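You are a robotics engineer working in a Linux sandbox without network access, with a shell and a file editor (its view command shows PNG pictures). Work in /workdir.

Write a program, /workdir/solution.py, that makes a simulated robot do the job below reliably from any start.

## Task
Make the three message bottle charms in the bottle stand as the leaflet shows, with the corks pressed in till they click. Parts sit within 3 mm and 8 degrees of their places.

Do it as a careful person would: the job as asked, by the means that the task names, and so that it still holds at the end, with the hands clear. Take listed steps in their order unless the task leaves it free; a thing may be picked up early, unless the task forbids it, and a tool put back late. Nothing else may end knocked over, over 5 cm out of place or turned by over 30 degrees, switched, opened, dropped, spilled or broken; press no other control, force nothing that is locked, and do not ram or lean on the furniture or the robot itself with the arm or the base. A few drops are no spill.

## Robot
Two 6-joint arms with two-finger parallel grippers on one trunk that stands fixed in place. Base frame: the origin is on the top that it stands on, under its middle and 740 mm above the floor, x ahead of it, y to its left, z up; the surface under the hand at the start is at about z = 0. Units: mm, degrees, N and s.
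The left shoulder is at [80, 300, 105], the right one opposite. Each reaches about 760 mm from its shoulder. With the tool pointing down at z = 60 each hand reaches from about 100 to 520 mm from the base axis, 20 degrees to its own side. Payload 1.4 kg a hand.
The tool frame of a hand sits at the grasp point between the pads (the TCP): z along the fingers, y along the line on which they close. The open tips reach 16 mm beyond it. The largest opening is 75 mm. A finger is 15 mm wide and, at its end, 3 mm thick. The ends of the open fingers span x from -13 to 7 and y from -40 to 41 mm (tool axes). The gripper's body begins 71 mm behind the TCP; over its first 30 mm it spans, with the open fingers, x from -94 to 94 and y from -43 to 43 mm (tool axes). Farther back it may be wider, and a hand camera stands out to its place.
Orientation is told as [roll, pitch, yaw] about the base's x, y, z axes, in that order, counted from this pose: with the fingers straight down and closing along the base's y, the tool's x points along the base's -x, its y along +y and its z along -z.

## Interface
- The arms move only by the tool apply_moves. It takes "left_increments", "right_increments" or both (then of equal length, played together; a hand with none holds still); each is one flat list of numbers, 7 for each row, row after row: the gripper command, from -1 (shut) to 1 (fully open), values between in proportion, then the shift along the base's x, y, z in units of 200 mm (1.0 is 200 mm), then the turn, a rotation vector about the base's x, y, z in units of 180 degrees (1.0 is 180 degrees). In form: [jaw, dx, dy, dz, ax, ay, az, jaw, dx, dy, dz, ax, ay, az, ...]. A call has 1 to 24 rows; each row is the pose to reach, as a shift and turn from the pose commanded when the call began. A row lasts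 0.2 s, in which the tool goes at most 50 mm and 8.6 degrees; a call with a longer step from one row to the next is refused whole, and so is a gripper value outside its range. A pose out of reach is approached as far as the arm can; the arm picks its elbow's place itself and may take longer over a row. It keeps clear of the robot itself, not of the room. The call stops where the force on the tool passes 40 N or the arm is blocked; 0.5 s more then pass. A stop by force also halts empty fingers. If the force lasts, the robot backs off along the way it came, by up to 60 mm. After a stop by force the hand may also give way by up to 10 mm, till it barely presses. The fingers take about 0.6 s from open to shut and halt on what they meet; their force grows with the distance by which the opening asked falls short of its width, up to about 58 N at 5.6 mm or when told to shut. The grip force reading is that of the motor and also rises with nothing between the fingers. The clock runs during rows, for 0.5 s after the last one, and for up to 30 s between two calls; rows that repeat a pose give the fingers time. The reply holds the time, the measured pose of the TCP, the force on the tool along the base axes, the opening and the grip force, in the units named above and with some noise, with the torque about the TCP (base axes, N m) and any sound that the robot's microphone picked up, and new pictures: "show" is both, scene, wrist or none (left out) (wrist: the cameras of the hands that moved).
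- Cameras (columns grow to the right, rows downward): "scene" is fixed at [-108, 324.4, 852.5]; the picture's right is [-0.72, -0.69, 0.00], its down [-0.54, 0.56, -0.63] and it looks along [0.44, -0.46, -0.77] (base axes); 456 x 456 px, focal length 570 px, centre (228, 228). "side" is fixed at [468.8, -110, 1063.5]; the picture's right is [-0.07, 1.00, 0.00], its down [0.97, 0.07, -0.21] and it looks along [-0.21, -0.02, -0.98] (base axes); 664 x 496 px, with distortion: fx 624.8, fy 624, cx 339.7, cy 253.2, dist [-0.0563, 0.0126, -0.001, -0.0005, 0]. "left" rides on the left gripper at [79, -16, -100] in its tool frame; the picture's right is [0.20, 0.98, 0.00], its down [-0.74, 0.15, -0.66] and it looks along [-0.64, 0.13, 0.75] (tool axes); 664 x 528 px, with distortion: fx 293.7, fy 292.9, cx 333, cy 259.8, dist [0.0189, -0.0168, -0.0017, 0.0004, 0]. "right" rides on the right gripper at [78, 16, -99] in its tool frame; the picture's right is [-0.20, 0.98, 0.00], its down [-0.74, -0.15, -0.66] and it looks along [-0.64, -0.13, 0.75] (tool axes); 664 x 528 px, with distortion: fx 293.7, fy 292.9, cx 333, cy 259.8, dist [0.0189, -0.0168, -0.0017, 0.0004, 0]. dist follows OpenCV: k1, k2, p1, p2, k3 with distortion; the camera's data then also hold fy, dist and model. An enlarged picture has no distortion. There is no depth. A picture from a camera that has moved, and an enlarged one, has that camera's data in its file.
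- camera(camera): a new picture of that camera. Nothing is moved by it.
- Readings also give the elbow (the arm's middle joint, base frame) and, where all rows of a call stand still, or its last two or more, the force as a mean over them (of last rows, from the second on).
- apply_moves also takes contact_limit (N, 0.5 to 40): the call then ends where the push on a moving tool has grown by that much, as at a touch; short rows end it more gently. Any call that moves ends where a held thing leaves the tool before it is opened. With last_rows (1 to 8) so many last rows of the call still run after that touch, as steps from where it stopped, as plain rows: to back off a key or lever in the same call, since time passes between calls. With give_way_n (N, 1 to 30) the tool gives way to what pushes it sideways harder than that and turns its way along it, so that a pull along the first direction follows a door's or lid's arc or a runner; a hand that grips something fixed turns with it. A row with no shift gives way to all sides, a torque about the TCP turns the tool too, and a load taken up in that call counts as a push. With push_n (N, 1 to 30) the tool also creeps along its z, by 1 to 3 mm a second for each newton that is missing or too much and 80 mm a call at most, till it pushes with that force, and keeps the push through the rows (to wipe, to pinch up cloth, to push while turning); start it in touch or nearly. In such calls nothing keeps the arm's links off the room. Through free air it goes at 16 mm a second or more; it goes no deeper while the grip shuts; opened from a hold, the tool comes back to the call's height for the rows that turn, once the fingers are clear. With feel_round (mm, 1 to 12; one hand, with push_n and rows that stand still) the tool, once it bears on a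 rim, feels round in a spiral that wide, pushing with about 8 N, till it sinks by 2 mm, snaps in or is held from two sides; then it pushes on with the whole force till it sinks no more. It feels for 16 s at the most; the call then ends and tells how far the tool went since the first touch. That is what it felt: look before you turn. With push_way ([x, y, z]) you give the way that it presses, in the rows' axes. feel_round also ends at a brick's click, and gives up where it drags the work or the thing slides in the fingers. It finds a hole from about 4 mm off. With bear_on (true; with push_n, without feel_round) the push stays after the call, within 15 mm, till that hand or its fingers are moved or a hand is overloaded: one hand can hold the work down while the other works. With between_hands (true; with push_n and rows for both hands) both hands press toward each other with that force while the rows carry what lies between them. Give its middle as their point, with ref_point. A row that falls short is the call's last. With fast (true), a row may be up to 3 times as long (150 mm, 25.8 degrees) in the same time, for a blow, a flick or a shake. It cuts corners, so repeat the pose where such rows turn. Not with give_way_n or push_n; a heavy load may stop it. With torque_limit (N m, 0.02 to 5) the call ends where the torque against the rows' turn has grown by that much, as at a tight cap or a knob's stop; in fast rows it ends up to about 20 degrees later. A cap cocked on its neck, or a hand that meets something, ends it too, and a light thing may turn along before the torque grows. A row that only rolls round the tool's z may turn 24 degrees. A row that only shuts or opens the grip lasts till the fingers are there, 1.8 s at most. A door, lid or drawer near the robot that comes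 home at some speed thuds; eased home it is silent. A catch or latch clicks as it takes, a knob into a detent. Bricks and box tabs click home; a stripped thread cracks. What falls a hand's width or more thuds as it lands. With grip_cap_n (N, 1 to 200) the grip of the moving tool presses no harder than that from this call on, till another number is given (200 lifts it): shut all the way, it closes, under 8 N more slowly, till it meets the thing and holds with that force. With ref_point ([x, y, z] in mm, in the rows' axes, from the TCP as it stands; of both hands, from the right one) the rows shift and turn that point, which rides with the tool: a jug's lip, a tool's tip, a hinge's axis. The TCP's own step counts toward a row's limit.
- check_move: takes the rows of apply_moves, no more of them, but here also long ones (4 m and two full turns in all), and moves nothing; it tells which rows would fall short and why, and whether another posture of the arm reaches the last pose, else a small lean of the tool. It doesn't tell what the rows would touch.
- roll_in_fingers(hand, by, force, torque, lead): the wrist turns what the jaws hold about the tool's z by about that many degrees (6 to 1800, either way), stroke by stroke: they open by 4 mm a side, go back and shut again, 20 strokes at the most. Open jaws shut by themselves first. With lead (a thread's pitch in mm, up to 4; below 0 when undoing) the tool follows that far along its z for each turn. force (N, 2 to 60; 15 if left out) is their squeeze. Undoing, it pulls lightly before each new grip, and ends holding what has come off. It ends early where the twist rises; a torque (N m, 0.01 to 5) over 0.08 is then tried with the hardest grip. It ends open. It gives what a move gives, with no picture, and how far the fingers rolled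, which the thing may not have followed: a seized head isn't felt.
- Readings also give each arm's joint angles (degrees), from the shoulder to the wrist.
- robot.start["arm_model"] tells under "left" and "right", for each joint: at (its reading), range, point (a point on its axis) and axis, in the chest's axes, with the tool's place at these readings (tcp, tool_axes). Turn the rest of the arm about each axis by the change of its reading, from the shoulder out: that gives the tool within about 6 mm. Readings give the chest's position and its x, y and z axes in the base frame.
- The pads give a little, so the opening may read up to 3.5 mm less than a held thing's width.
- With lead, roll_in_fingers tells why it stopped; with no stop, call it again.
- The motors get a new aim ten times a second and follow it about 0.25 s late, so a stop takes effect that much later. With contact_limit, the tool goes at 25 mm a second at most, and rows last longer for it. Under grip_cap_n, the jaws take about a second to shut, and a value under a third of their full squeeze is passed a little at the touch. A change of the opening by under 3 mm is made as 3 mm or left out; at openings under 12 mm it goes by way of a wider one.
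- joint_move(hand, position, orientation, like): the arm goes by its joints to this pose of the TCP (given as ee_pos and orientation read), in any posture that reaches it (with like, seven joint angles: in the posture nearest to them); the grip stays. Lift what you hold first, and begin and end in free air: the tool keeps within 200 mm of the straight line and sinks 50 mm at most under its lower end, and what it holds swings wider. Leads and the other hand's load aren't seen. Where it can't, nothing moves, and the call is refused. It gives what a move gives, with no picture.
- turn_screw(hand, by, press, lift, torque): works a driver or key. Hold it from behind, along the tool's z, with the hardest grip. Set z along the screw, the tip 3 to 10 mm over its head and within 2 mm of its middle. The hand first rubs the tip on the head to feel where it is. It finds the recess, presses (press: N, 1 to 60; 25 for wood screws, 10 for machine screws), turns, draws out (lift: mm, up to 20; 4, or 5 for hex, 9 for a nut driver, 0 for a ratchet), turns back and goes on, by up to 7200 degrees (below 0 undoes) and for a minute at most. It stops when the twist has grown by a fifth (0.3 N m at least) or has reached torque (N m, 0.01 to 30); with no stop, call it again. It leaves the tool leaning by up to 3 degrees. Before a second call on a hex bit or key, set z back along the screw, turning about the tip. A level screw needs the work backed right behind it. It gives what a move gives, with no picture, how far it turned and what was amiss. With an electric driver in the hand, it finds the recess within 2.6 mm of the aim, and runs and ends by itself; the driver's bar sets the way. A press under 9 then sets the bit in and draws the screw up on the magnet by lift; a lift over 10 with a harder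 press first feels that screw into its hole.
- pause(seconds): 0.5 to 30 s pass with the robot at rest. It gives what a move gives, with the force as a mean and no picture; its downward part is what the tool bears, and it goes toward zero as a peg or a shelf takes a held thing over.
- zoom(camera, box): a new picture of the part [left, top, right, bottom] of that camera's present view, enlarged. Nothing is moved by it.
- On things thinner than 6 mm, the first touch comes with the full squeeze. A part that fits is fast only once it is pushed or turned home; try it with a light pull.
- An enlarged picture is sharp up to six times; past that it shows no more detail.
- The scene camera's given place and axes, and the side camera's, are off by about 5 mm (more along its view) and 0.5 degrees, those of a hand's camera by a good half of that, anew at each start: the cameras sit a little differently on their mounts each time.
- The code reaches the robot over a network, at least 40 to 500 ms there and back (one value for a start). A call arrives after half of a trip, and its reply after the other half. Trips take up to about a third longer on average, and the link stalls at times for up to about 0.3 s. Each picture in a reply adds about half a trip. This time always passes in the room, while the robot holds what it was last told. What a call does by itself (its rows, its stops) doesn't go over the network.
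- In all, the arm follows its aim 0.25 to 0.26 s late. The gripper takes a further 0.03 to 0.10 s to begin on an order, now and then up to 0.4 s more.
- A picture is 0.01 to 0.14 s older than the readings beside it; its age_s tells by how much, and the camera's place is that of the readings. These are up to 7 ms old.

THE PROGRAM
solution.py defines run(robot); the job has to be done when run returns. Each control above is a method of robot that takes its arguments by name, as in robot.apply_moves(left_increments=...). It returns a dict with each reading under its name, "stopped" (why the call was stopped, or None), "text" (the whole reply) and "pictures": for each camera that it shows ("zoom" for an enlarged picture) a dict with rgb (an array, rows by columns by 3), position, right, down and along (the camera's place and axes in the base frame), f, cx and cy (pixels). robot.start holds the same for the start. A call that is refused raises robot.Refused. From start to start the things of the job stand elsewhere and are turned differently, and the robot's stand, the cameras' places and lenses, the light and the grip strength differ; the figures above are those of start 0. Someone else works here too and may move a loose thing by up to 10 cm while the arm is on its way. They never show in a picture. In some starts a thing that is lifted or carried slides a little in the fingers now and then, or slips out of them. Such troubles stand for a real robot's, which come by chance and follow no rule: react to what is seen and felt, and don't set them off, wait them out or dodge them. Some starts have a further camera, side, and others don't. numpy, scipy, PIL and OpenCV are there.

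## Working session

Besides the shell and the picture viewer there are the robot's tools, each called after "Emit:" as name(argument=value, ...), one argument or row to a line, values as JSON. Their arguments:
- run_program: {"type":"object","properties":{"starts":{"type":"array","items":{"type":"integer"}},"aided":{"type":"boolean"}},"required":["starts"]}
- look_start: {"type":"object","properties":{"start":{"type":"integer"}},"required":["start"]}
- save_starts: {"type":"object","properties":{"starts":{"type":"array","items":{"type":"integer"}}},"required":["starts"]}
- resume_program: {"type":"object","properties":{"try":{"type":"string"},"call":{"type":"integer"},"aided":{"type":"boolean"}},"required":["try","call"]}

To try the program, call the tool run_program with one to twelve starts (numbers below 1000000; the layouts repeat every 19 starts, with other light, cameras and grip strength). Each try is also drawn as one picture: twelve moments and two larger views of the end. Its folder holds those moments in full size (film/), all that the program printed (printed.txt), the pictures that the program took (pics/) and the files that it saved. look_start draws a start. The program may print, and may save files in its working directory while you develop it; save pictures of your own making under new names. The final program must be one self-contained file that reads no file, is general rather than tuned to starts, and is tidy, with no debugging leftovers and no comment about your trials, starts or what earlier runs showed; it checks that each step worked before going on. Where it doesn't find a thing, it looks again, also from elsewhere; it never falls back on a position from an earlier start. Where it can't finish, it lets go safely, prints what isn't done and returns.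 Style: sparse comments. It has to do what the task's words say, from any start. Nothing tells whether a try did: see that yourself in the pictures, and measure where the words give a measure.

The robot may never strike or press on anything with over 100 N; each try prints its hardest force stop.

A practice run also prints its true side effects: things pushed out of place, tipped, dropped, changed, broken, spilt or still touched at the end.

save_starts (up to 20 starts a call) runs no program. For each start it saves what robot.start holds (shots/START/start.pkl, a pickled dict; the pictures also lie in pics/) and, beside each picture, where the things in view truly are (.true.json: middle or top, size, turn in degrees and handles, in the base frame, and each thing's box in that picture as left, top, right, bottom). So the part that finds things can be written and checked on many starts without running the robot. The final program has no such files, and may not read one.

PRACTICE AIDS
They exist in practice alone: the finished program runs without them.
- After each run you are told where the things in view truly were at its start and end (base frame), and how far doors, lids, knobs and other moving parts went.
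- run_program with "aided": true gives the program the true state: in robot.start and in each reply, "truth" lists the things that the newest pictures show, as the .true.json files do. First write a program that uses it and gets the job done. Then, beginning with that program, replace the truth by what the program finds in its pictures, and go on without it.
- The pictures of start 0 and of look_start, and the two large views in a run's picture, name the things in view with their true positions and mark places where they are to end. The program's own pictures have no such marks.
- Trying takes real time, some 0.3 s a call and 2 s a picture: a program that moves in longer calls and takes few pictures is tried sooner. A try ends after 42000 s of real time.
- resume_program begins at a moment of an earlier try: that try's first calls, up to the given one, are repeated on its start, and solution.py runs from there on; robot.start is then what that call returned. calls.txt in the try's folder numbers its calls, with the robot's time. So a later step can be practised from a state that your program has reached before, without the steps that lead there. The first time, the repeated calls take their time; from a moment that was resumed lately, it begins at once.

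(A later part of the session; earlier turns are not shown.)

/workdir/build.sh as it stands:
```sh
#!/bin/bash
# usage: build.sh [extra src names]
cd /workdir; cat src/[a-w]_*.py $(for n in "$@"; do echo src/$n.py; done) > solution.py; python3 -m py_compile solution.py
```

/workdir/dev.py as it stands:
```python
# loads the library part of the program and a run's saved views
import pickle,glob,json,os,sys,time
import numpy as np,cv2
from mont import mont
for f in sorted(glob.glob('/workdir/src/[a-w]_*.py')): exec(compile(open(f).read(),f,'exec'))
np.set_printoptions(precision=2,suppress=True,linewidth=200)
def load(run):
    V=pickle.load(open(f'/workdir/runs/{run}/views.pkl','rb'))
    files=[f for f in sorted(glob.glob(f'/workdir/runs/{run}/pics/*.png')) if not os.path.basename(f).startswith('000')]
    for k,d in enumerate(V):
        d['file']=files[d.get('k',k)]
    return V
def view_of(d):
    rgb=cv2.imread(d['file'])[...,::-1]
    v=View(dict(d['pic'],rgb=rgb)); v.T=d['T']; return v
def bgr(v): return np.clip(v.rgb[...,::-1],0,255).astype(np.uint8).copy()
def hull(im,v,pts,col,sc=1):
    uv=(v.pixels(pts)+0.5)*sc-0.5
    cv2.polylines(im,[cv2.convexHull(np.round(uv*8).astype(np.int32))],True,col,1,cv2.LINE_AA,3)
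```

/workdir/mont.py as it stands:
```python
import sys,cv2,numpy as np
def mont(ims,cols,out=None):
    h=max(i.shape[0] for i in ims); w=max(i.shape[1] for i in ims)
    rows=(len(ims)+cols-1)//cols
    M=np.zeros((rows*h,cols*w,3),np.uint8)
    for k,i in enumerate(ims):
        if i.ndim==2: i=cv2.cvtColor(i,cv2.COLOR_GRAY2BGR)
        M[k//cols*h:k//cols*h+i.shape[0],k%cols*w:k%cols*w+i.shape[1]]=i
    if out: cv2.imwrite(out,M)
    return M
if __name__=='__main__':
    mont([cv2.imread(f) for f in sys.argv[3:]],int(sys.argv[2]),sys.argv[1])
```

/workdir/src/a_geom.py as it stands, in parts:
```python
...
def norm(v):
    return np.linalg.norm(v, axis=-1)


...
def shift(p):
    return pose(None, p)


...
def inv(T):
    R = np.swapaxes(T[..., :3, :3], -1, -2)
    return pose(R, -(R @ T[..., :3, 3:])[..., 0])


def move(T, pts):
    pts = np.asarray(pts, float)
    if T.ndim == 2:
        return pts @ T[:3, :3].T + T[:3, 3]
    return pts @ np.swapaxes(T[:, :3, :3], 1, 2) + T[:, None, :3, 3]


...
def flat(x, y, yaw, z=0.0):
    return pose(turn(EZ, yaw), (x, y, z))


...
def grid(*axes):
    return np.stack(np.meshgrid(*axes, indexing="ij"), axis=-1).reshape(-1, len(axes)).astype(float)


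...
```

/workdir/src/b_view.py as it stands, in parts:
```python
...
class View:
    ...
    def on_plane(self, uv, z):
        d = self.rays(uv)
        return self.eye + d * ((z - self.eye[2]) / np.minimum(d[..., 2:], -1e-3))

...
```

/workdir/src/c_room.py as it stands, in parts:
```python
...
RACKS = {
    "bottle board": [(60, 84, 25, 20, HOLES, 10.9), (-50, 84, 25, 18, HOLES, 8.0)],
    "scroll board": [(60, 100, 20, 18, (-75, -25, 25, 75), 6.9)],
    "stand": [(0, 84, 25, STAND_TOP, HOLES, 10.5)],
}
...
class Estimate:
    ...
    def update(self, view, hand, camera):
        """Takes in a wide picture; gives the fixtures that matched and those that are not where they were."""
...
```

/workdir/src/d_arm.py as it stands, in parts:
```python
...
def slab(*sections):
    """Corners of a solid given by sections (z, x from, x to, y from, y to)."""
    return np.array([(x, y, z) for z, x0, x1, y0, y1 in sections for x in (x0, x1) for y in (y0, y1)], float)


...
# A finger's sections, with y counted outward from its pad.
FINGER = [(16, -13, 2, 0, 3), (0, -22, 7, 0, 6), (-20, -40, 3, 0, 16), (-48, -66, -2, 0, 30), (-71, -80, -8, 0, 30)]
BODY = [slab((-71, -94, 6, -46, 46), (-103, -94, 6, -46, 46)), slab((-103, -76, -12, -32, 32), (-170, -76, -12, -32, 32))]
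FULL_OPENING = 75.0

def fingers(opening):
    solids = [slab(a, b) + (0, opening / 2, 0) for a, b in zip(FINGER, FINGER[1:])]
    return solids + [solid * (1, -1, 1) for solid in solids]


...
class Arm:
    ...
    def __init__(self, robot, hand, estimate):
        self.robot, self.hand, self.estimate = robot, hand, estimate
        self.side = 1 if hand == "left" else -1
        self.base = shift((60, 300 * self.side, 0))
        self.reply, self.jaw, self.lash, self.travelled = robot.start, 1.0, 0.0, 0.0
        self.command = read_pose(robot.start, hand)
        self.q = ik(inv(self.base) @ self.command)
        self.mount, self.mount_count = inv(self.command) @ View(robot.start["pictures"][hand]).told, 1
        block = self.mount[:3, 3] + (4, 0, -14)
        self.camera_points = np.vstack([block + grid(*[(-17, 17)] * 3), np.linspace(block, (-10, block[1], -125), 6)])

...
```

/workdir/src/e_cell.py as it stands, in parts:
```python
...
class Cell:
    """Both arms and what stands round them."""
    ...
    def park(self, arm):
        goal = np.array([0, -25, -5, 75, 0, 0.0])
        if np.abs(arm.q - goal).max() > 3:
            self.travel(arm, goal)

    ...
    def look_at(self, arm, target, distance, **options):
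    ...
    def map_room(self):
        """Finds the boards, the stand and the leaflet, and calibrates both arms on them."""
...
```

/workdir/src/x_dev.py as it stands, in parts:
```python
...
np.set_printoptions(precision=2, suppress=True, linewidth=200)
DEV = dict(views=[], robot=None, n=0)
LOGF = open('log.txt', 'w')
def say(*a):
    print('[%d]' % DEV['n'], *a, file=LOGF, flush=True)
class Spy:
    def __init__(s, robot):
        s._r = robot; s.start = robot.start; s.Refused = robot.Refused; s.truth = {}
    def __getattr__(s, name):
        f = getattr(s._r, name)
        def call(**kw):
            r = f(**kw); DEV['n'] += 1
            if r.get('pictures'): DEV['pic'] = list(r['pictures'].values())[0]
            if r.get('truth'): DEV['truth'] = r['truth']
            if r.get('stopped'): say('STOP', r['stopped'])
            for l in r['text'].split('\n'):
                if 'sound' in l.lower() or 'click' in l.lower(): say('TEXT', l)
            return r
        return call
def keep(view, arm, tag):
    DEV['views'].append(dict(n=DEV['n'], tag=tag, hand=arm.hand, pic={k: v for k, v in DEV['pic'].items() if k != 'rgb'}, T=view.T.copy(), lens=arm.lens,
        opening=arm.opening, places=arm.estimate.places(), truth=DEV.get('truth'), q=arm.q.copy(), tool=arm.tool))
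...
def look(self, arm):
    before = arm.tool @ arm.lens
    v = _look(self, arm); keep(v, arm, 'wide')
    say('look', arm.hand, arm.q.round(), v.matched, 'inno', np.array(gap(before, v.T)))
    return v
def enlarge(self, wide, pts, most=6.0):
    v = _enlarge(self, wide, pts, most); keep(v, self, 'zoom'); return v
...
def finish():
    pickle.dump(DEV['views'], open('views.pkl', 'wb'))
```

View /workdir/v/a.png

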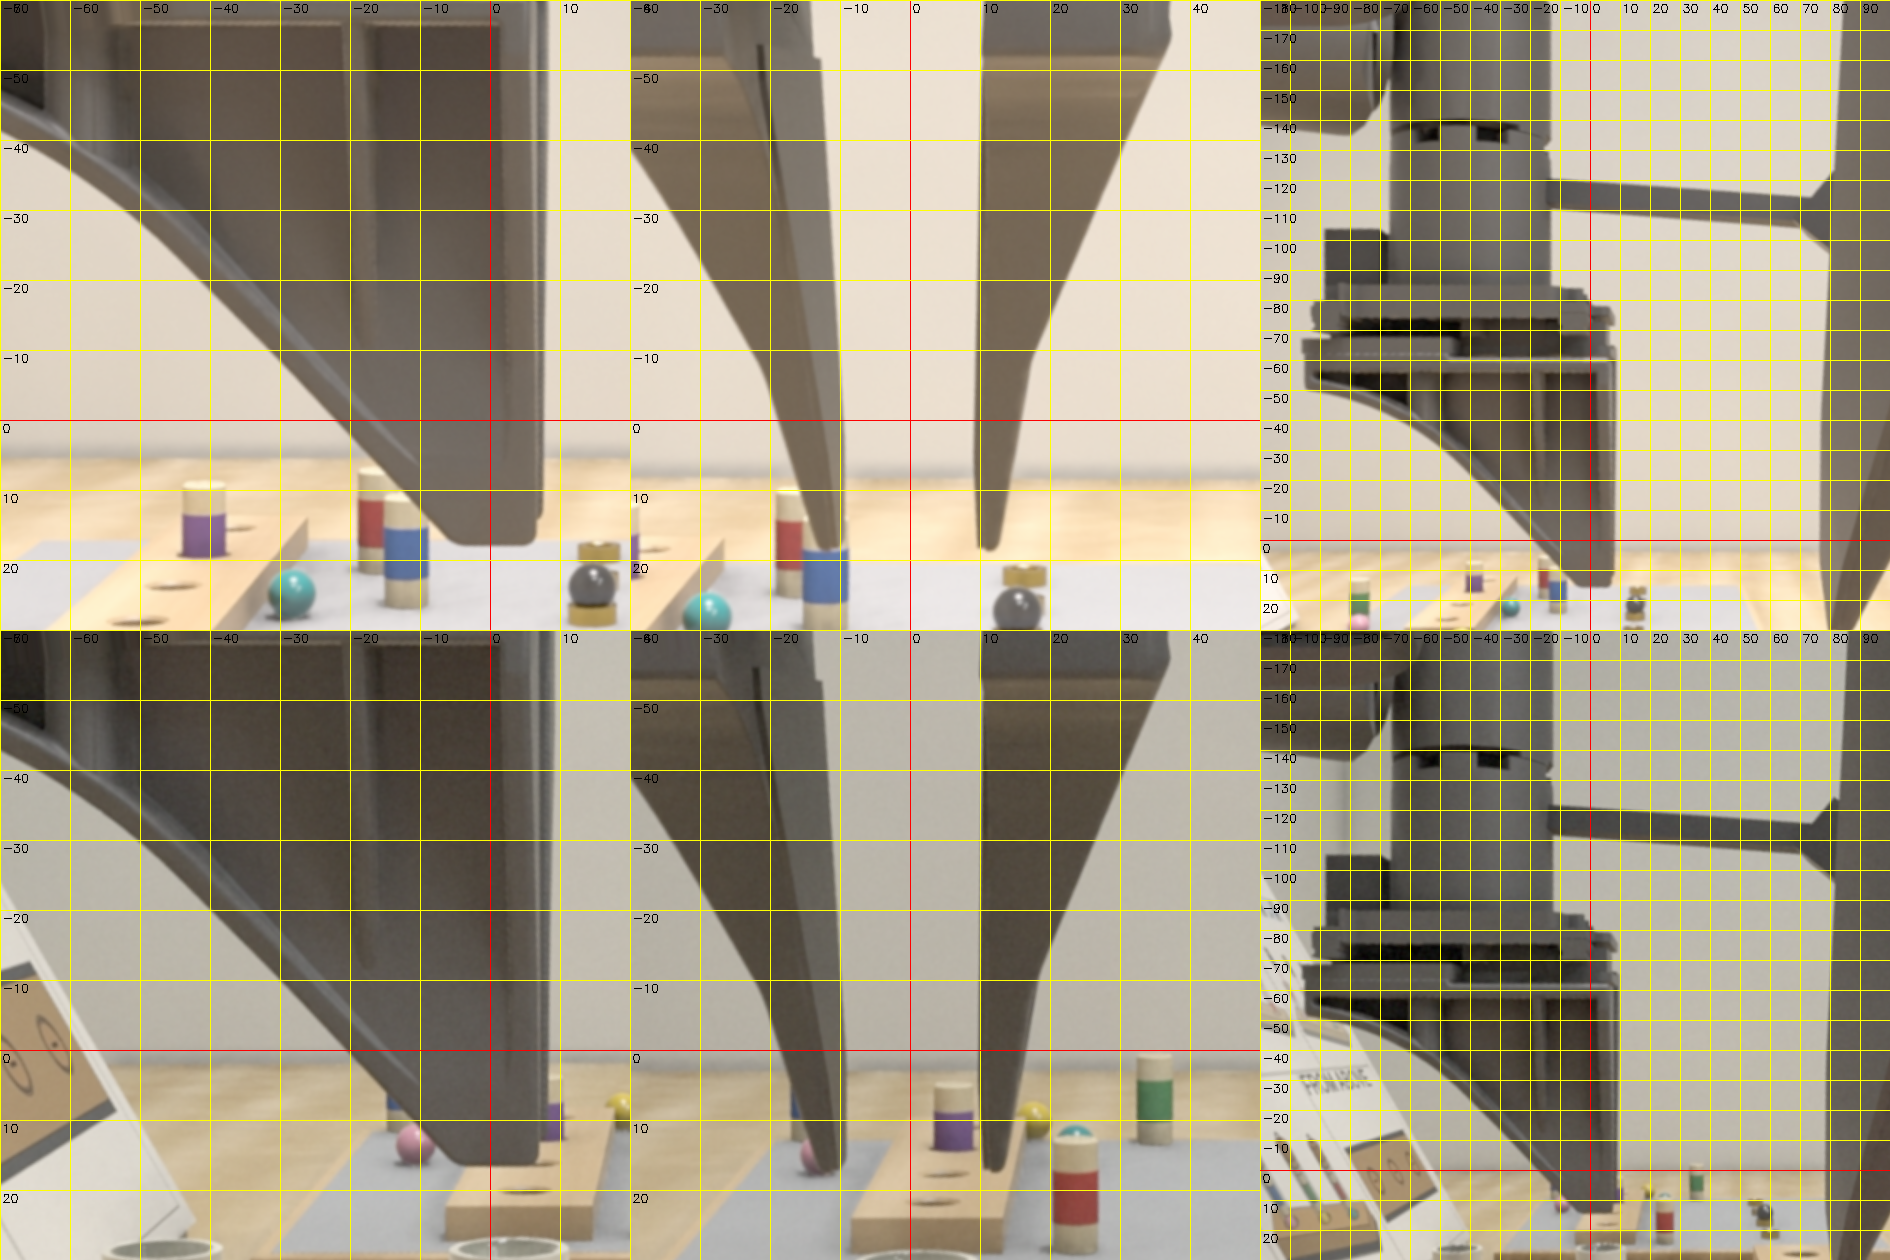

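```bash
cd /workdir && python3 - <<'E'
s=open('src/d_arm.py').read()
a=s.index("FINGER = ["); b=s.index("FULL_OPENING")
s=s[:a]+'''FINGER = [(16, -6, 6.5, 0, 3), (6, -15.5, 7, 0, 5), (-10, -30.5, 7, 0, 8.5), (-34, -54, 7.5, 0, 19), (-52, -95, 8, 0, 27), (-68, -96, 8, 0, 27)]
BODY = [slab((-64, -94, 8, -43, 43), (-86, -94, 8, -43, 43)), slab((-86, -90, -14, -28, 28), (-175, -72, -14, -28, 28))]
'''+s[b:]
s=s.replace("block = self.mount[:3, 3] + (4, 0, -14)","block = self.mount[:3, 3] + (4, 0, -10)")
open('src/d_arm.py','w').write(s)
E
cat > t11.py <<'E'
from dev import *
ims=[]
for run in ('007_start0','007_start9'):
  V=load(run)
  for k in (2,13,14,19):
    d=V[k]
    v=view_of(d); im=bgr(v)
    for s in fingers(d['opening'])+BODY: hull(im,v,move(v.T@inv(d['lens']),s),(0,255,255))
    ims.append(im)
mont([ims[k] for k in (0,1,2,3,6,7)],3,'v/a.png')
E
python3 t11.py; cat shots/13/pics/000_side.true.json 2>/dev/null | head -c 1500; ls shots/13/pics
```

```text
{"time_s": 0.0, "things": [{"name": "charm bottle", "centre": [420.0, -13.0, 10.0], "size": [20.0, 20.0, 58.0], "yaw": 89.0, "tilt": 90, "foot_top_z": [-4.0, 24.0], "box": [285, 188, 299, 213]}, {"name": "pink glass pearl", "centre": [223.0, -369.0, 7.0], "size": [13.0, 13.0, 13.0], "yaw": -2.0, "tilt": 0, "foot_top_z": [0.0, 13.0], "box": [424, 304, 429, 310]}, {"name": "blue paper scroll", "centre": [271.0, -566.0, 23.0], "size": [12.0, 12.0, 30.0], "yaw": 58.0, "tilt": 0, "foot_top_z": [8.0, 38.0], "box": [514, 297, 524, 307]}, {"name": "charm bottle", "centre": [382.0, 181.0, 10.0], "size": [20.0, 20.0, 58.0], "yaw": 179.0, "tilt": 89, "foot_top_z": [-1.0, 21.0], "box": [196, 193, 221, 205]}, {"name": "yellow glass pearl", "centre": [288.0, -461.0, 15.0], "size": [13.0, 13.0, 13.0], "yaw": 153.0, "tilt": 0, "foot_top_z":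 [8.0, 21.0], "box": [470, 284, 475, 290]}, {"name": "green paper scroll", "centre": [225.0, -415.0, 23.0], "size": [12.0, 12.0, 30.0], "yaw": 165.0, "tilt": 0, "foot_top_z": [8.0, 38.0], "box": [445, 304, 453, 313]}, {"name": "charm bottle", "centre": [262.0, 120.0, 37.0], "size": [20.0, 20.0, 58.0], "yaw": -113.0, "tilt": 0, "foot_top_z": [8.0, 66.0], "box": [211, 236, 223, 253]}, {"name": "teal glass pearl", "centre": [240.0, -571.0, 15.0], "size": [13.0, 13.0, 13.0], "yaw": -61.0, "tilt": 0, "foot_top_z": [8.0, 21.0], "box": [516, 314, 522, 320]}, {"name": "red paper scroll", "centre": [237.0, -494.0, 23.0], "size": [12.0, 12.0, 30.0], "yaw": -18.0, "t000_left.json
000_left.png
000_left.true.json
000_right.json
000_right.png
000_right.true.json
000_scene.json
000_scene.png
000_scene.true.json
000_side.json
000_side.png
000_side.true.json
```

View /workdir/v/a.png

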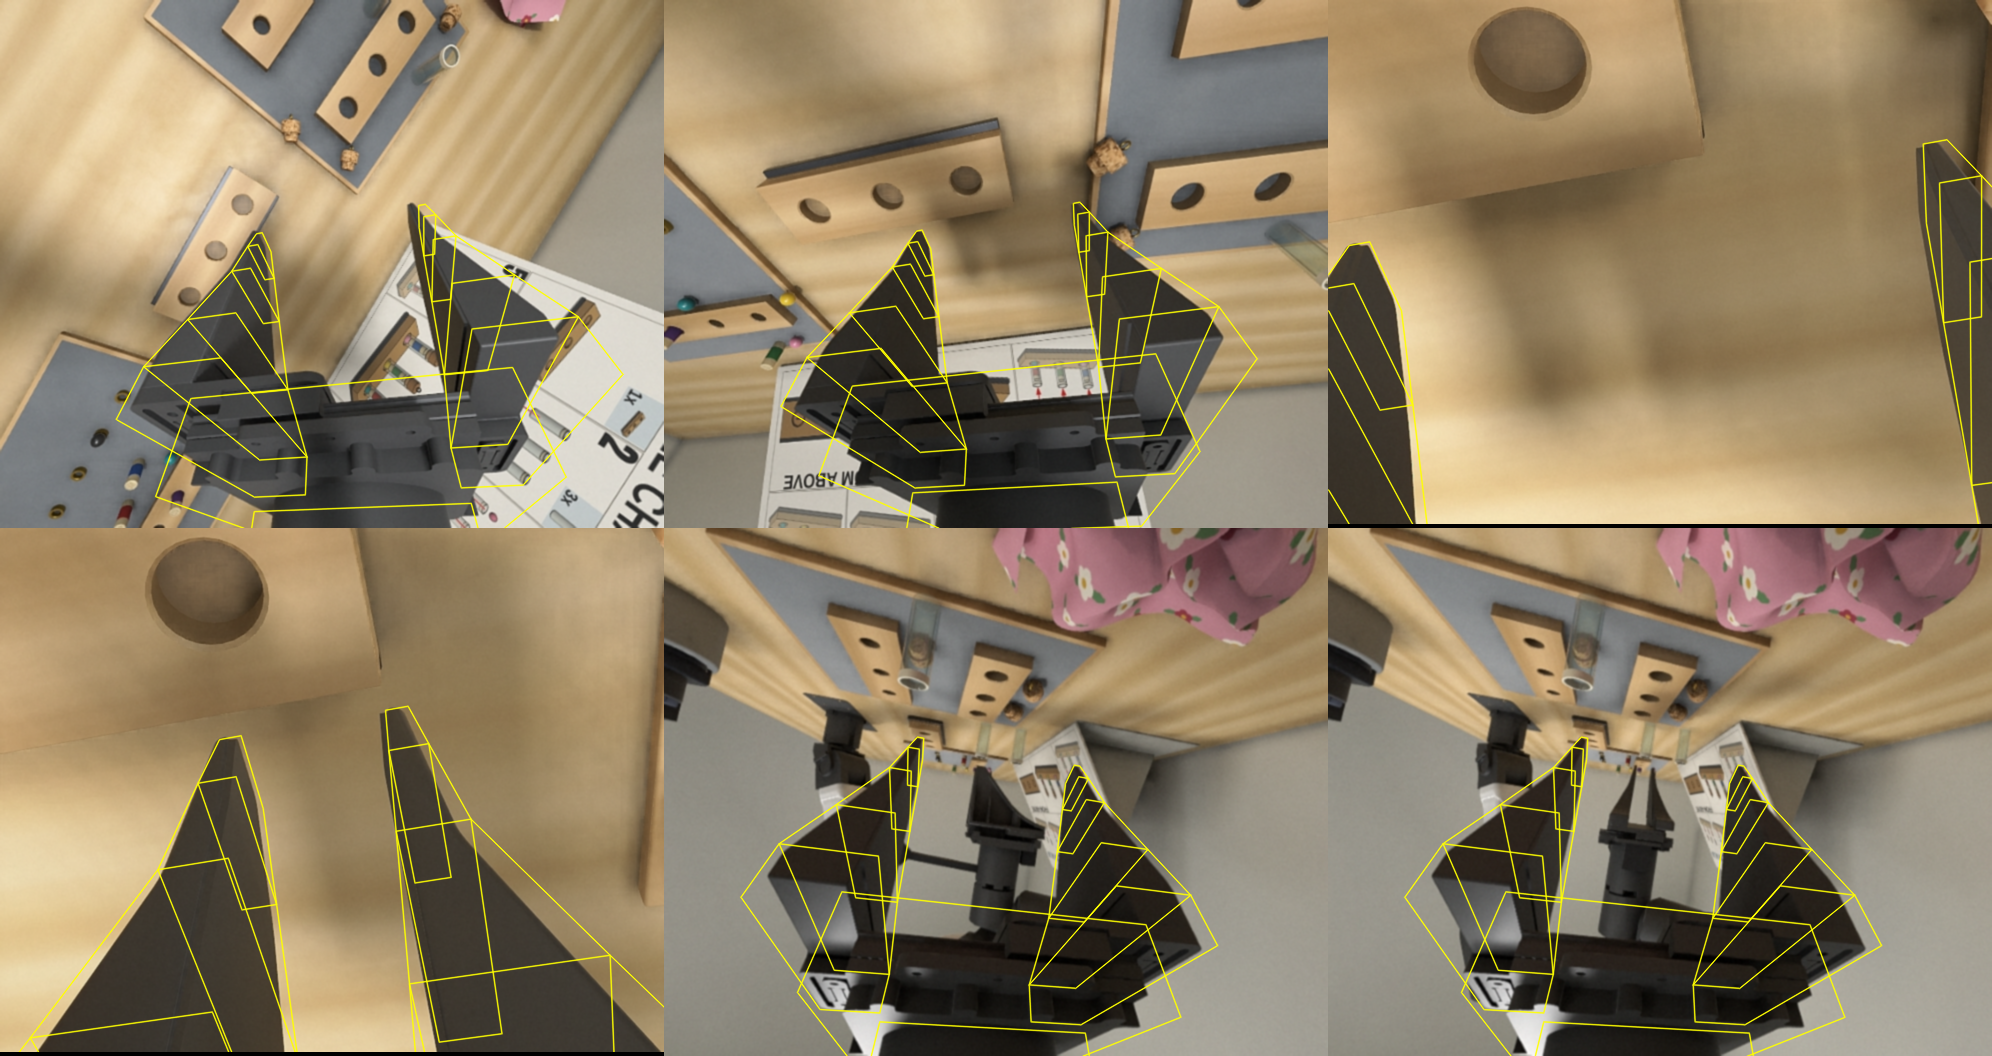

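```bash
cd /workdir && python3 - <<'E'
s=open('src/x_dev.py').read()
s=s.replace("DEV = dict(views=[], robot=None, n=0)","DEV = dict(views=[], robot=None, n=0, k=-1, things=[])")
s=s.replace("if r.get('pictures'): DEV['pic'] = list(r['pictures'].values())[0]","if r.get('pictures'): DEV['pic'] = list(r['pictures'].values())[0]; DEV['k'] += len(r['pictures'])")
s=s.replace("if r.get('truth'): DEV['truth'] = r['truth']","if r.get('truth'): note_truth(r['truth'])")
s=s.replace("class Spy:","""def note_truth(truth):
    if isinstance(truth, dict): truth = truth.get('things') or sum([v.get('things', v) if isinstance(v, dict) else v for v in truth.values()], [])
    DEV['truth'] = truth
    for t in truth:
        many = t['name'] in ('charm bottle', 'cork stopper')
        DEV['things'] = [o for o in DEV['things'] if o['name'] != t['name'] or (many and norm(np.subtract(o['centre'], t['centre'])) > 15)] + [t]
class Spy:""")
s=s.replace("s.Refused = robot.Refused; s.truth = {}","s.Refused = robot.Refused\n        if robot.start.get('truth'): note_truth(robot.start['truth'])")
s=s.replace("dict(n=DEV['n'], tag=tag,","dict(n=DEV['n'], k=DEV['k'], things=list(DEV['things']), leaflet=DEV.get('leaflet'), tag=tag,")
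s=s.replace("    before = arm.tool @ arm.lens\n","    before = arm.tool @ arm.lens; DEV['leaflet'] = self.leaflet\n")
open('src/x_dev.py','w').write(s)
E
cat > src/x_exp.py <<'E'

def gauge(cell):
    A=[];B=[]
    for t in DEV['things']:
        for n in RACKS:
            if n.split()[0] in t['name'] and n.split()[-1] in t['name'] and (n=='stand')==('stand' in t['name']):
                A.append(t['centre'][:2]); B.append(cell.estimate[n][:2])
    A,B=np.array(A),np.array(B); a,b=A-A.mean(0),B-B.mean(0)
    th=np.degrees(np.arctan2((a[:,0]*b[:,1]-a[:,1]*b[:,0]).sum(),(a*b).sum()))
    return flat(*B.mean(0),th)@flat(*-A.mean(0),0)
def run(robot):
    robot=Spy(robot)
    try:
        cell=Cell(robot); cell.map_room(); E=cell.estimate
        R,L=cell.arms['right'],cell.arms['left']
        G=gauge(cell); say(G)
        class Blob:
            def __init__(s,p): s.T=shift(p)
            def distance(s,pts): return norm(pts-s.T[:3,3])-40
        cell.parts=[Blob(move(G,t['centre'])) for t in DEV['things'] if t['name'] in('charm bottle','cork stopper') or 'scroll' in t['name']]
        sx,sy=E['stand'][:2]
        for arm,ts in((R,[(-20,-330),(130,-330),(130,-150),(-20,-150),(130,30),(130,200),(-20,170)]),(L,[(0,200),(150,200),(150,380),(0,380)])):
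            for dx,dy in ts:
                p=np.array([sx+dx,sy+dy,10]); w=cell.look_at(arm,p,320,slant=10)
                if w is not None: arm.enlarge(w,w.on_plane(np.array([[190,2],[474,228]]),10)); DEV['views'][-1]['tag']='survey'
            for t in list(DEV['things']):
                p=move(G,t['centre'])
                if (t['name'] in('charm bottle','cork stopper') or t['name'].split()[0] in('yellow','blue')) and (p[1]<20)==(arm is R):
                    for slant in (10,40):
                        w=cell.look_at(arm,p,170,slant=slant)
                        if w is not None: arm.enlarge(w,p+grid([-32,32],[-32,32],[0])); DEV['views'][-1].update(tag='close',thing=t)
            cell.park(arm)
        for v in DEV['views']: v['G']=G
    except Exception:
        say(traceback.format_exc()); print('CRASH')
    finish()
E
./build.sh x_dev x_exp; python3 -c "
import json
for t in json.load(open('shots/13/pics/000_side.true.json'))['things']: print(t['name'], end='; ')" 2>/dev/null; python3 -c "
import json
for t in json.load(open('shots/0/pics/000_side.true.json'))['things']: print(t['name'], end='; ')"
```

```text
charm bottle; pink glass pearl; blue paper scroll; charm bottle; yellow glass pearl; green paper scroll; charm bottle; teal glass pearl; red paper scroll; cork stopper; cork stopper; cork stopper; bottle charm leaflet; floral fabric; bottle stand; purple paper scroll; charm bottle; pink glass pearl; blue paper scroll; charm bottle; yellow glass pearl; green paper scroll; charm bottle; teal glass pearl; red paper scroll; cork stopper; cork stopper; cork stopper; floral fabric; black glass pearl; scroll board; purple paper scroll; 
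```

Emit:
run_program(
  starts=[13],
  aided=true,
)

```text
start 13: the program ran to its end; ended at 159 s after 98 calls; force stops 0; side effects: none; picture: runs/008_start13/film.png
truly, at the start (base frame, mm): charm bottle middle [420.0, -13.0, 10.0], turned 89.0 degrees; pink glass pearl middle [223.0, -369.0, 7.0], turned -2.0 degrees; blue paper scroll middle [271.0, -566.0, 23.0], turned 58.0 degrees; charm bottle middle [382.0, 181.0, 10.0], turned 179.0 degrees; yellow glass pearl middle [288.0, -461.0, 15.0], turned 153.0 degrees; green paper scroll middle [225.0, -415.0, 23.0], turned 165.0 degrees; charm bottle middle [262.0, 120.0, 37.0], turned -113.0 degrees; teal glass pearl middle [240.0, -571.0, 15.0], turned -61.0 degrees; red paper scroll middle [237.0, -494.0, 23.0], turned -18.0 degrees; cork stopper middle [402.0, 86.0, 10.0], turned -101.0 degrees; cork stopper middle [466.0, -57.0, 10.0], turned 8.0 degrees; cork stopper middle [209.0, 125.0, 18.0], turned 39.0 degrees; bottle charm leaflet middle [521.0, -321.0, 133.0], turned -91.0 degrees; floral fabric middle [288.0, 280.0, 22.0], its own corners [[221.0, 370.0, 6.0], [161.0, 274.0, 0.0], [300.0, 191.0, 24.0], [410.0, 196.0, 1.0]], 23% lying open; bottle stand middle [217.0, -247.0, 11.0], turned -90.0 degrees; purple paper scroll middle [317.0, -527.0, 23.0], turned -90.0 degrees
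truly, at the end (base frame, mm): charm bottle middle [420.0, -13.0, 10.0], turned 89.0 degrees; pink glass pearl middle [223.0, -369.0, 7.0], turned -2.0 degrees; blue paper scroll middle [271.0, -566.0, 23.0], turned 58.0 degrees; charm bottle middle [382.0, 181.0, 10.0], turned 179.0 degrees; yellow glass pearl middle [288.0, -461.0, 15.0], turned 153.0 degrees; green paper scroll middle [225.0, -415.0, 23.0], turned 165.0 degrees; charm bottle middle [262.0, 120.0, 37.0], turned -113.0 degrees; teal glass pearl middle [240.0, -571.0, 15.0], turned -61.0 degrees; red paper scroll middle [237.0, -494.0, 23.0], turned -18.0 degrees; cork stopper middle [402.0, 86.0, 10.0], turned -101.0 degrees; cork stopper middle [466.0, -57.0, 10.0], turned 8.0 degrees; cork stopper middle [209.0, 125.0, 18.0], turned 39.0 degrees; floral fabric middle [288.0, 280.0, 22.0], its own corners [[221.0, 370.0, 5.0], [161.0, 274.0, 0.0], [297.0, 192.0, 23.0], [410.0, 196.0, 1.0]], 23% lying open; bottle stand middle [217.0, -247.0, 11.0], turned -90.0 degrees; bottle charm leaflet middle [521.0, -321.0, 133.0], turned -91.0 degrees; black glass pearl middle [207.0, -477.0, 18.0], turned -90.0 degrees
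```

```bash
cd /workdir; cat runs/008_start13/log.txt | head -70; cat > t11.py <<'E'
from dev import *
V=load(sys.argv[1])
for tag in ('survey','close'):
    ims=[cv2.resize(bgr(view_of(d)),None,fx=.75 if tag=='survey' else .5,fy=.75 if tag=='survey' else .5,interpolation=cv2.INTER_AREA) for d in V if d['tag']==tag]
    mont(ims,4 if tag=='survey' else 6,f'v/{tag}.png')
E
python3 t11.py 008_start13
```

```text
[3] look right [-67. -21.  14.  83. -22.  99.] ['scroll board', 'stand'] inno [2.43 0.7 ]
[5] look right [  3.  10.  -4.  83. -38.  78.] ['bottle board'] inno [1.97 0.8 ]
[8] look right [  8.   0.   8.  84.  19. -96.] ['scroll board', 'stand'] inno [2.48 0.75]
[10] look right [ 70. -15.  26.  84.  28. -93.] ['bottle board', 'scroll board', 'stand'] inno [3.91 0.8 ]
[12] look right [-27.  18. -14.  79.  22. -24.] ['scroll board'] inno [0.89 0.07]
[15] look left [-13.  -1.  -3.  83.  25. -90.] ['bottle board'] inno [6.   3.02]
[18] look left [-56.  -8.   3.  82. -22. 107.] ['bottle board'] inno [2.06 0.86]
[20] look left [-70.   6. -13.  80. -16.  45.] ['bottle board', 'stand'] inno [2.11 0.3 ]
[22] look left [-36.  14. -14.  73.   7. -23.] ['bottle board'] inno [0.24 0.45]
[23] [[ 1.   -0.    0.   -0.86]
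 [ 0.    1.    0.    0.57]
 [ 0.    0.    1.    0.  ]
 [ 0.    0.    0.    1.  ]]
[25] look right [-83.  -7.   4.  83. -11.  83.] ['scroll board'] inno [1.14 0.09]
[28] look right [-72.   6.   0.  75. -26.  95.] ['scroll board', 'stand'] inno [0.52 0.13]
[31] look right [-57.  -6.  12.  84. -26.  95.] ['bottle board', 'scroll board', 'stand'] inno [0.49 0.26]
[34] look right [-25.  -9.  15.  82. -28.  81.] ['bottle board', 'scroll board', 'stand'] inno [0.51 0.12]
[37] look right [ 10.   8.  -1.  79. -28.  87.] ['bottle board'] inno [0.53 0.1 ]
[40] look right [ 25. -17.  16.  84. -19.  71.] ['bottle board'] inno [0.98 0.1 ]
[43] look right [ 53.  54. -46.  84.  14. -64.] ['bottle board'] inno [2.01 0.17]
[46] look right [ 39.  34. -19.  61. -16. -63.] ['bottle board'] inno [0.39 0.2 ]
[50] look right [-60.  39. -27.  84.  -8.  15.] ['scroll board'] inno [0.95 0.19]
[53] look right [-45.  25.  -8.  73.  24.  48.] ['scroll board'] inno [0.32 0.22]
[56] look right [-15.  18.  10.  68.  13. -42.] ['scroll board'] inno [0.89 0.16]
[59] look right [-23.  -8.  33.  43.   9. -22.] ['scroll board'] inno [0.39 0.07]
[62] look right [35. 23.  1. 43. 26. 72.] [] inno [0.57 0.12]
[66] look left [-37.  13. -10.  83.  26. -70.] ['bottle board', 'stand'] inno [1.13 0.16]
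[69] look left [-24.  25. -25.  81.  28. -88.] ['bottle board'] inno [1.37 0.21]
[72] look left [ -6.   6.  -6.  83.  17. -69.] ['bottle board'] inno [0.92 0.12]
[75] look left [-22. -32.  21.  85.  11. -70.] ['bottle board'] inno [0.62 0.12]
[78] look left [ -2.   2.  29.  49.   9. -95.] [] inno [1.16 0.17]
[81] look left [-14. -10.  39.  32.  -8. -72.] [] inno [0.86 0.14]
[84] look left [-16. -20.  42.  55.  11. -94.] ['bottle board'] inno [0.49 0.11]
[87] look left [-25. -36.  53.  39.   3. -69.] ['bottle board'] inno [0.83 0.16]
[90] look left [ -19.    9.   21.   47.    6. -112.] ['bottle board'] inno [1.17 0.18]
[93] look left [-34.  23.  -5.  67. -22. -97.] ['bottle board'] inno [0.86 0.09]
[96] look left [-56. -12.  33.  55. -18. -43.] ['bottle board'] inno [0.87 0.12]
```

View /workdir/v/survey.png

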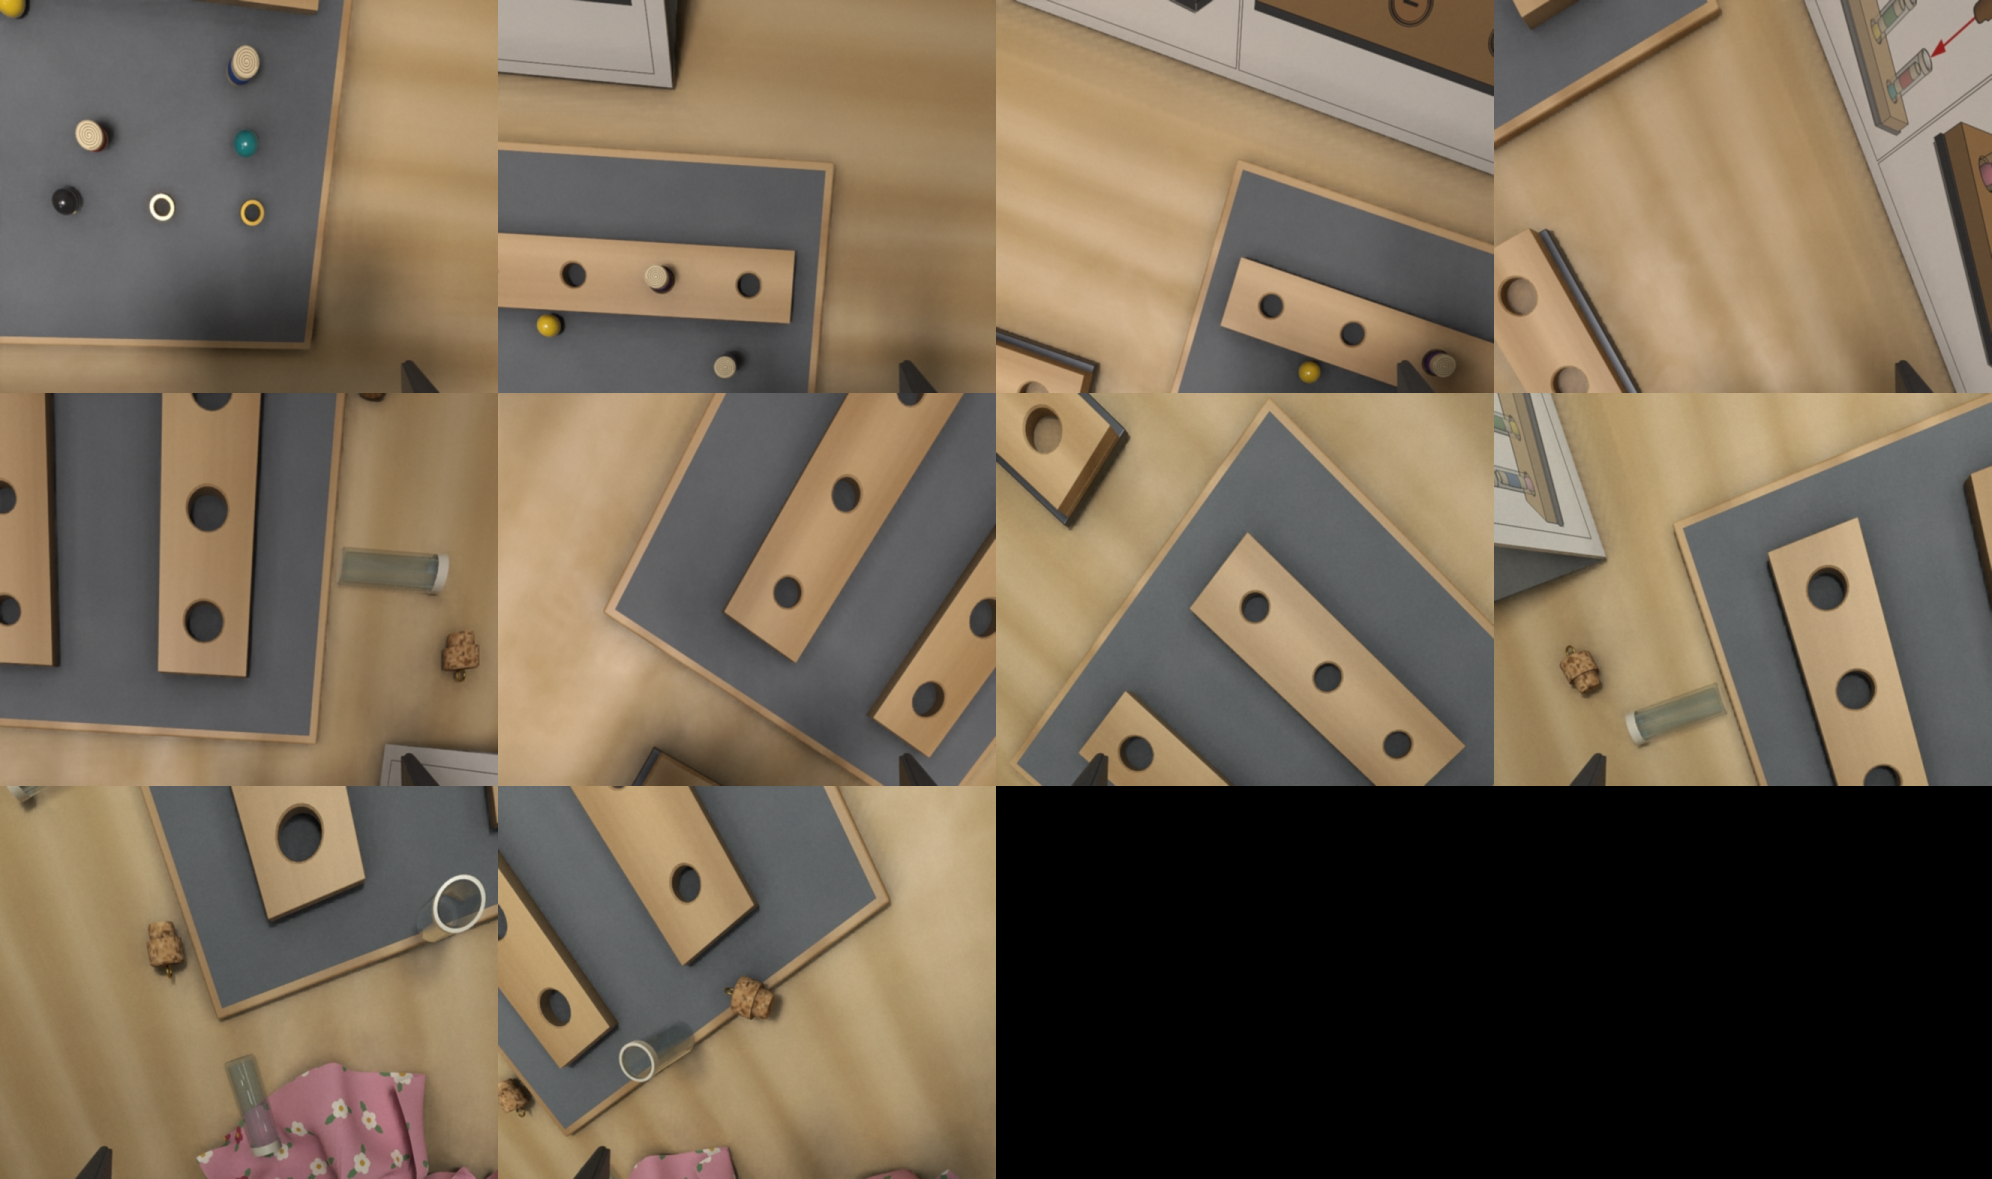

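View /workdir/v/close.png

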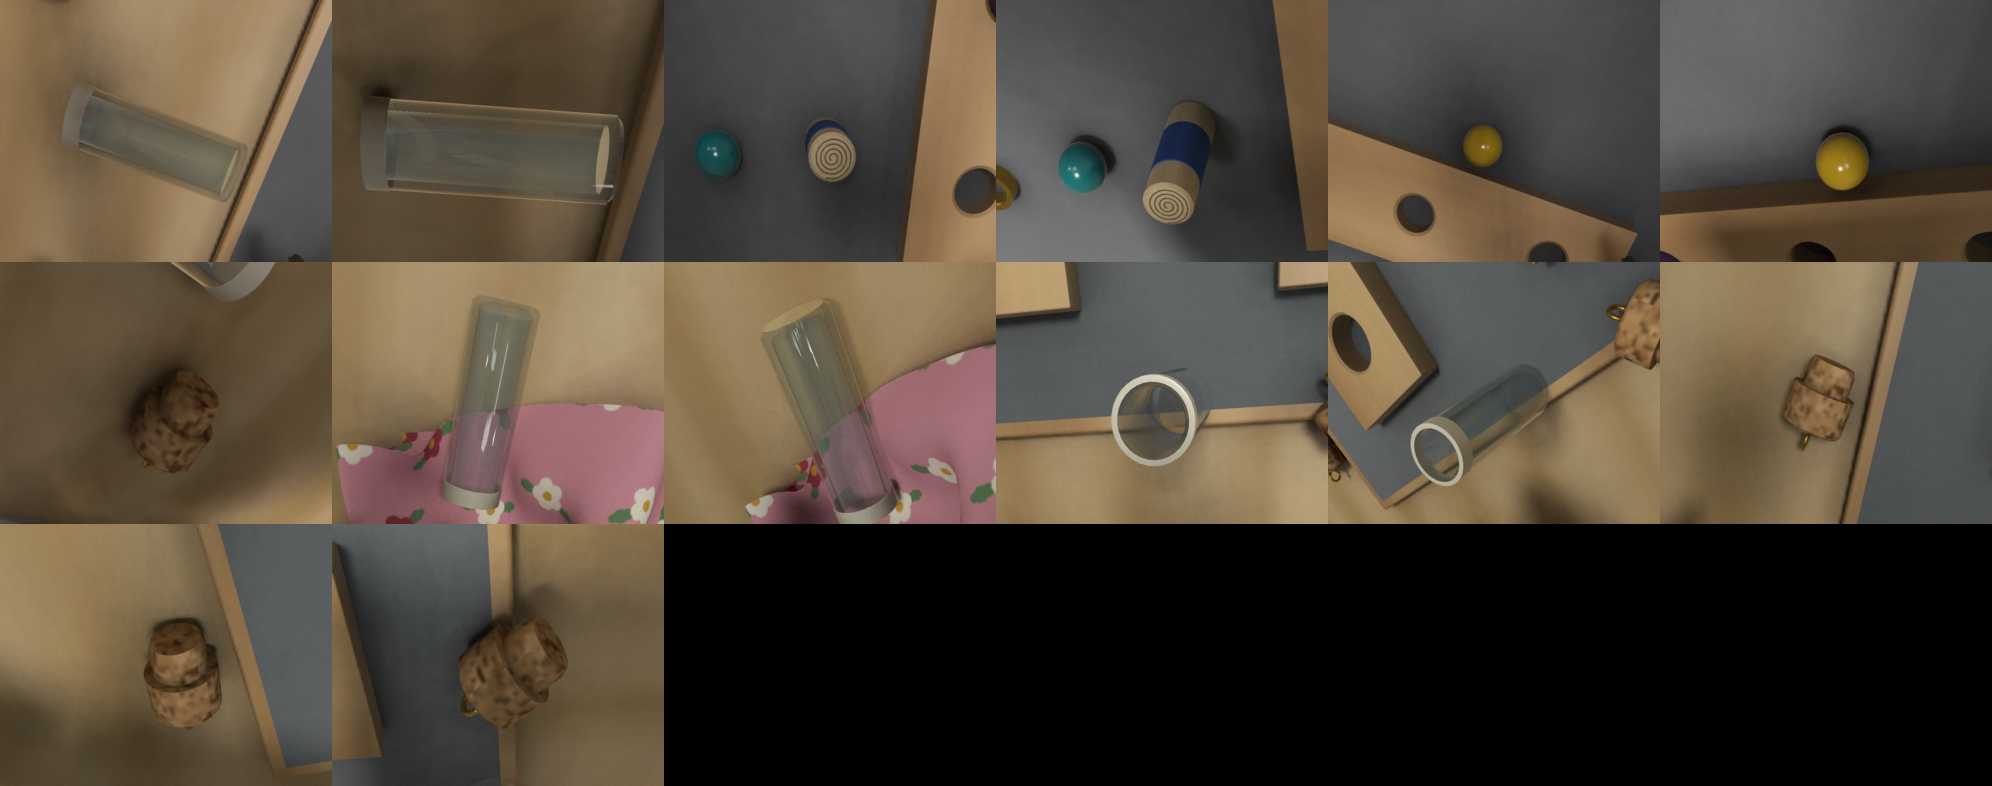

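```bash
cd /workdir && cat > t11.py <<'E'
from dev import *
V=load('008_start13')
C=[d for d in V if d['tag']=='close']; S=[d for d in V if d['tag']=='survey']
ims=[]
sel=[C[1],C[6],C[7],C[10],C[12],S[8]]
for ch in range(3):
  for d in sel:
    v=view_of(d); L=np.log(cv2.GaussianBlur(v.rgb,(0,0),1.0)+4)
    a=[L[...,0]-L[...,1],L[...,1]-L[...,2],L[...,0]-L[...,1]-0.55*(L[...,1]-L[...,2])][ch]
    lo,hi=[(-.1,.5),(-.1,.7),(-.15,.25)][ch]
    ims.append(cv2.resize(cv2.applyColorMap(np.clip((a-lo)/(hi-lo)*255,0,255).astype(np.uint8),cv2.COLORMAP_TURBO),None,fx=.5,fy=.5,interpolation=cv2.INTER_AREA))
mont(ims,6,'v/a.png')
mont([np.clip(bgr(view_of(C[k]))*1.5,0,255).astype(np.uint8)[60:460,130:560] for k in (11,12,13,9)]+[bgr(view_of(C[k]))[60:460,130:560] for k in (0,1,7,10)],4,'v/b.png')
E
python3 t11.py
```

```text
(no output)
```

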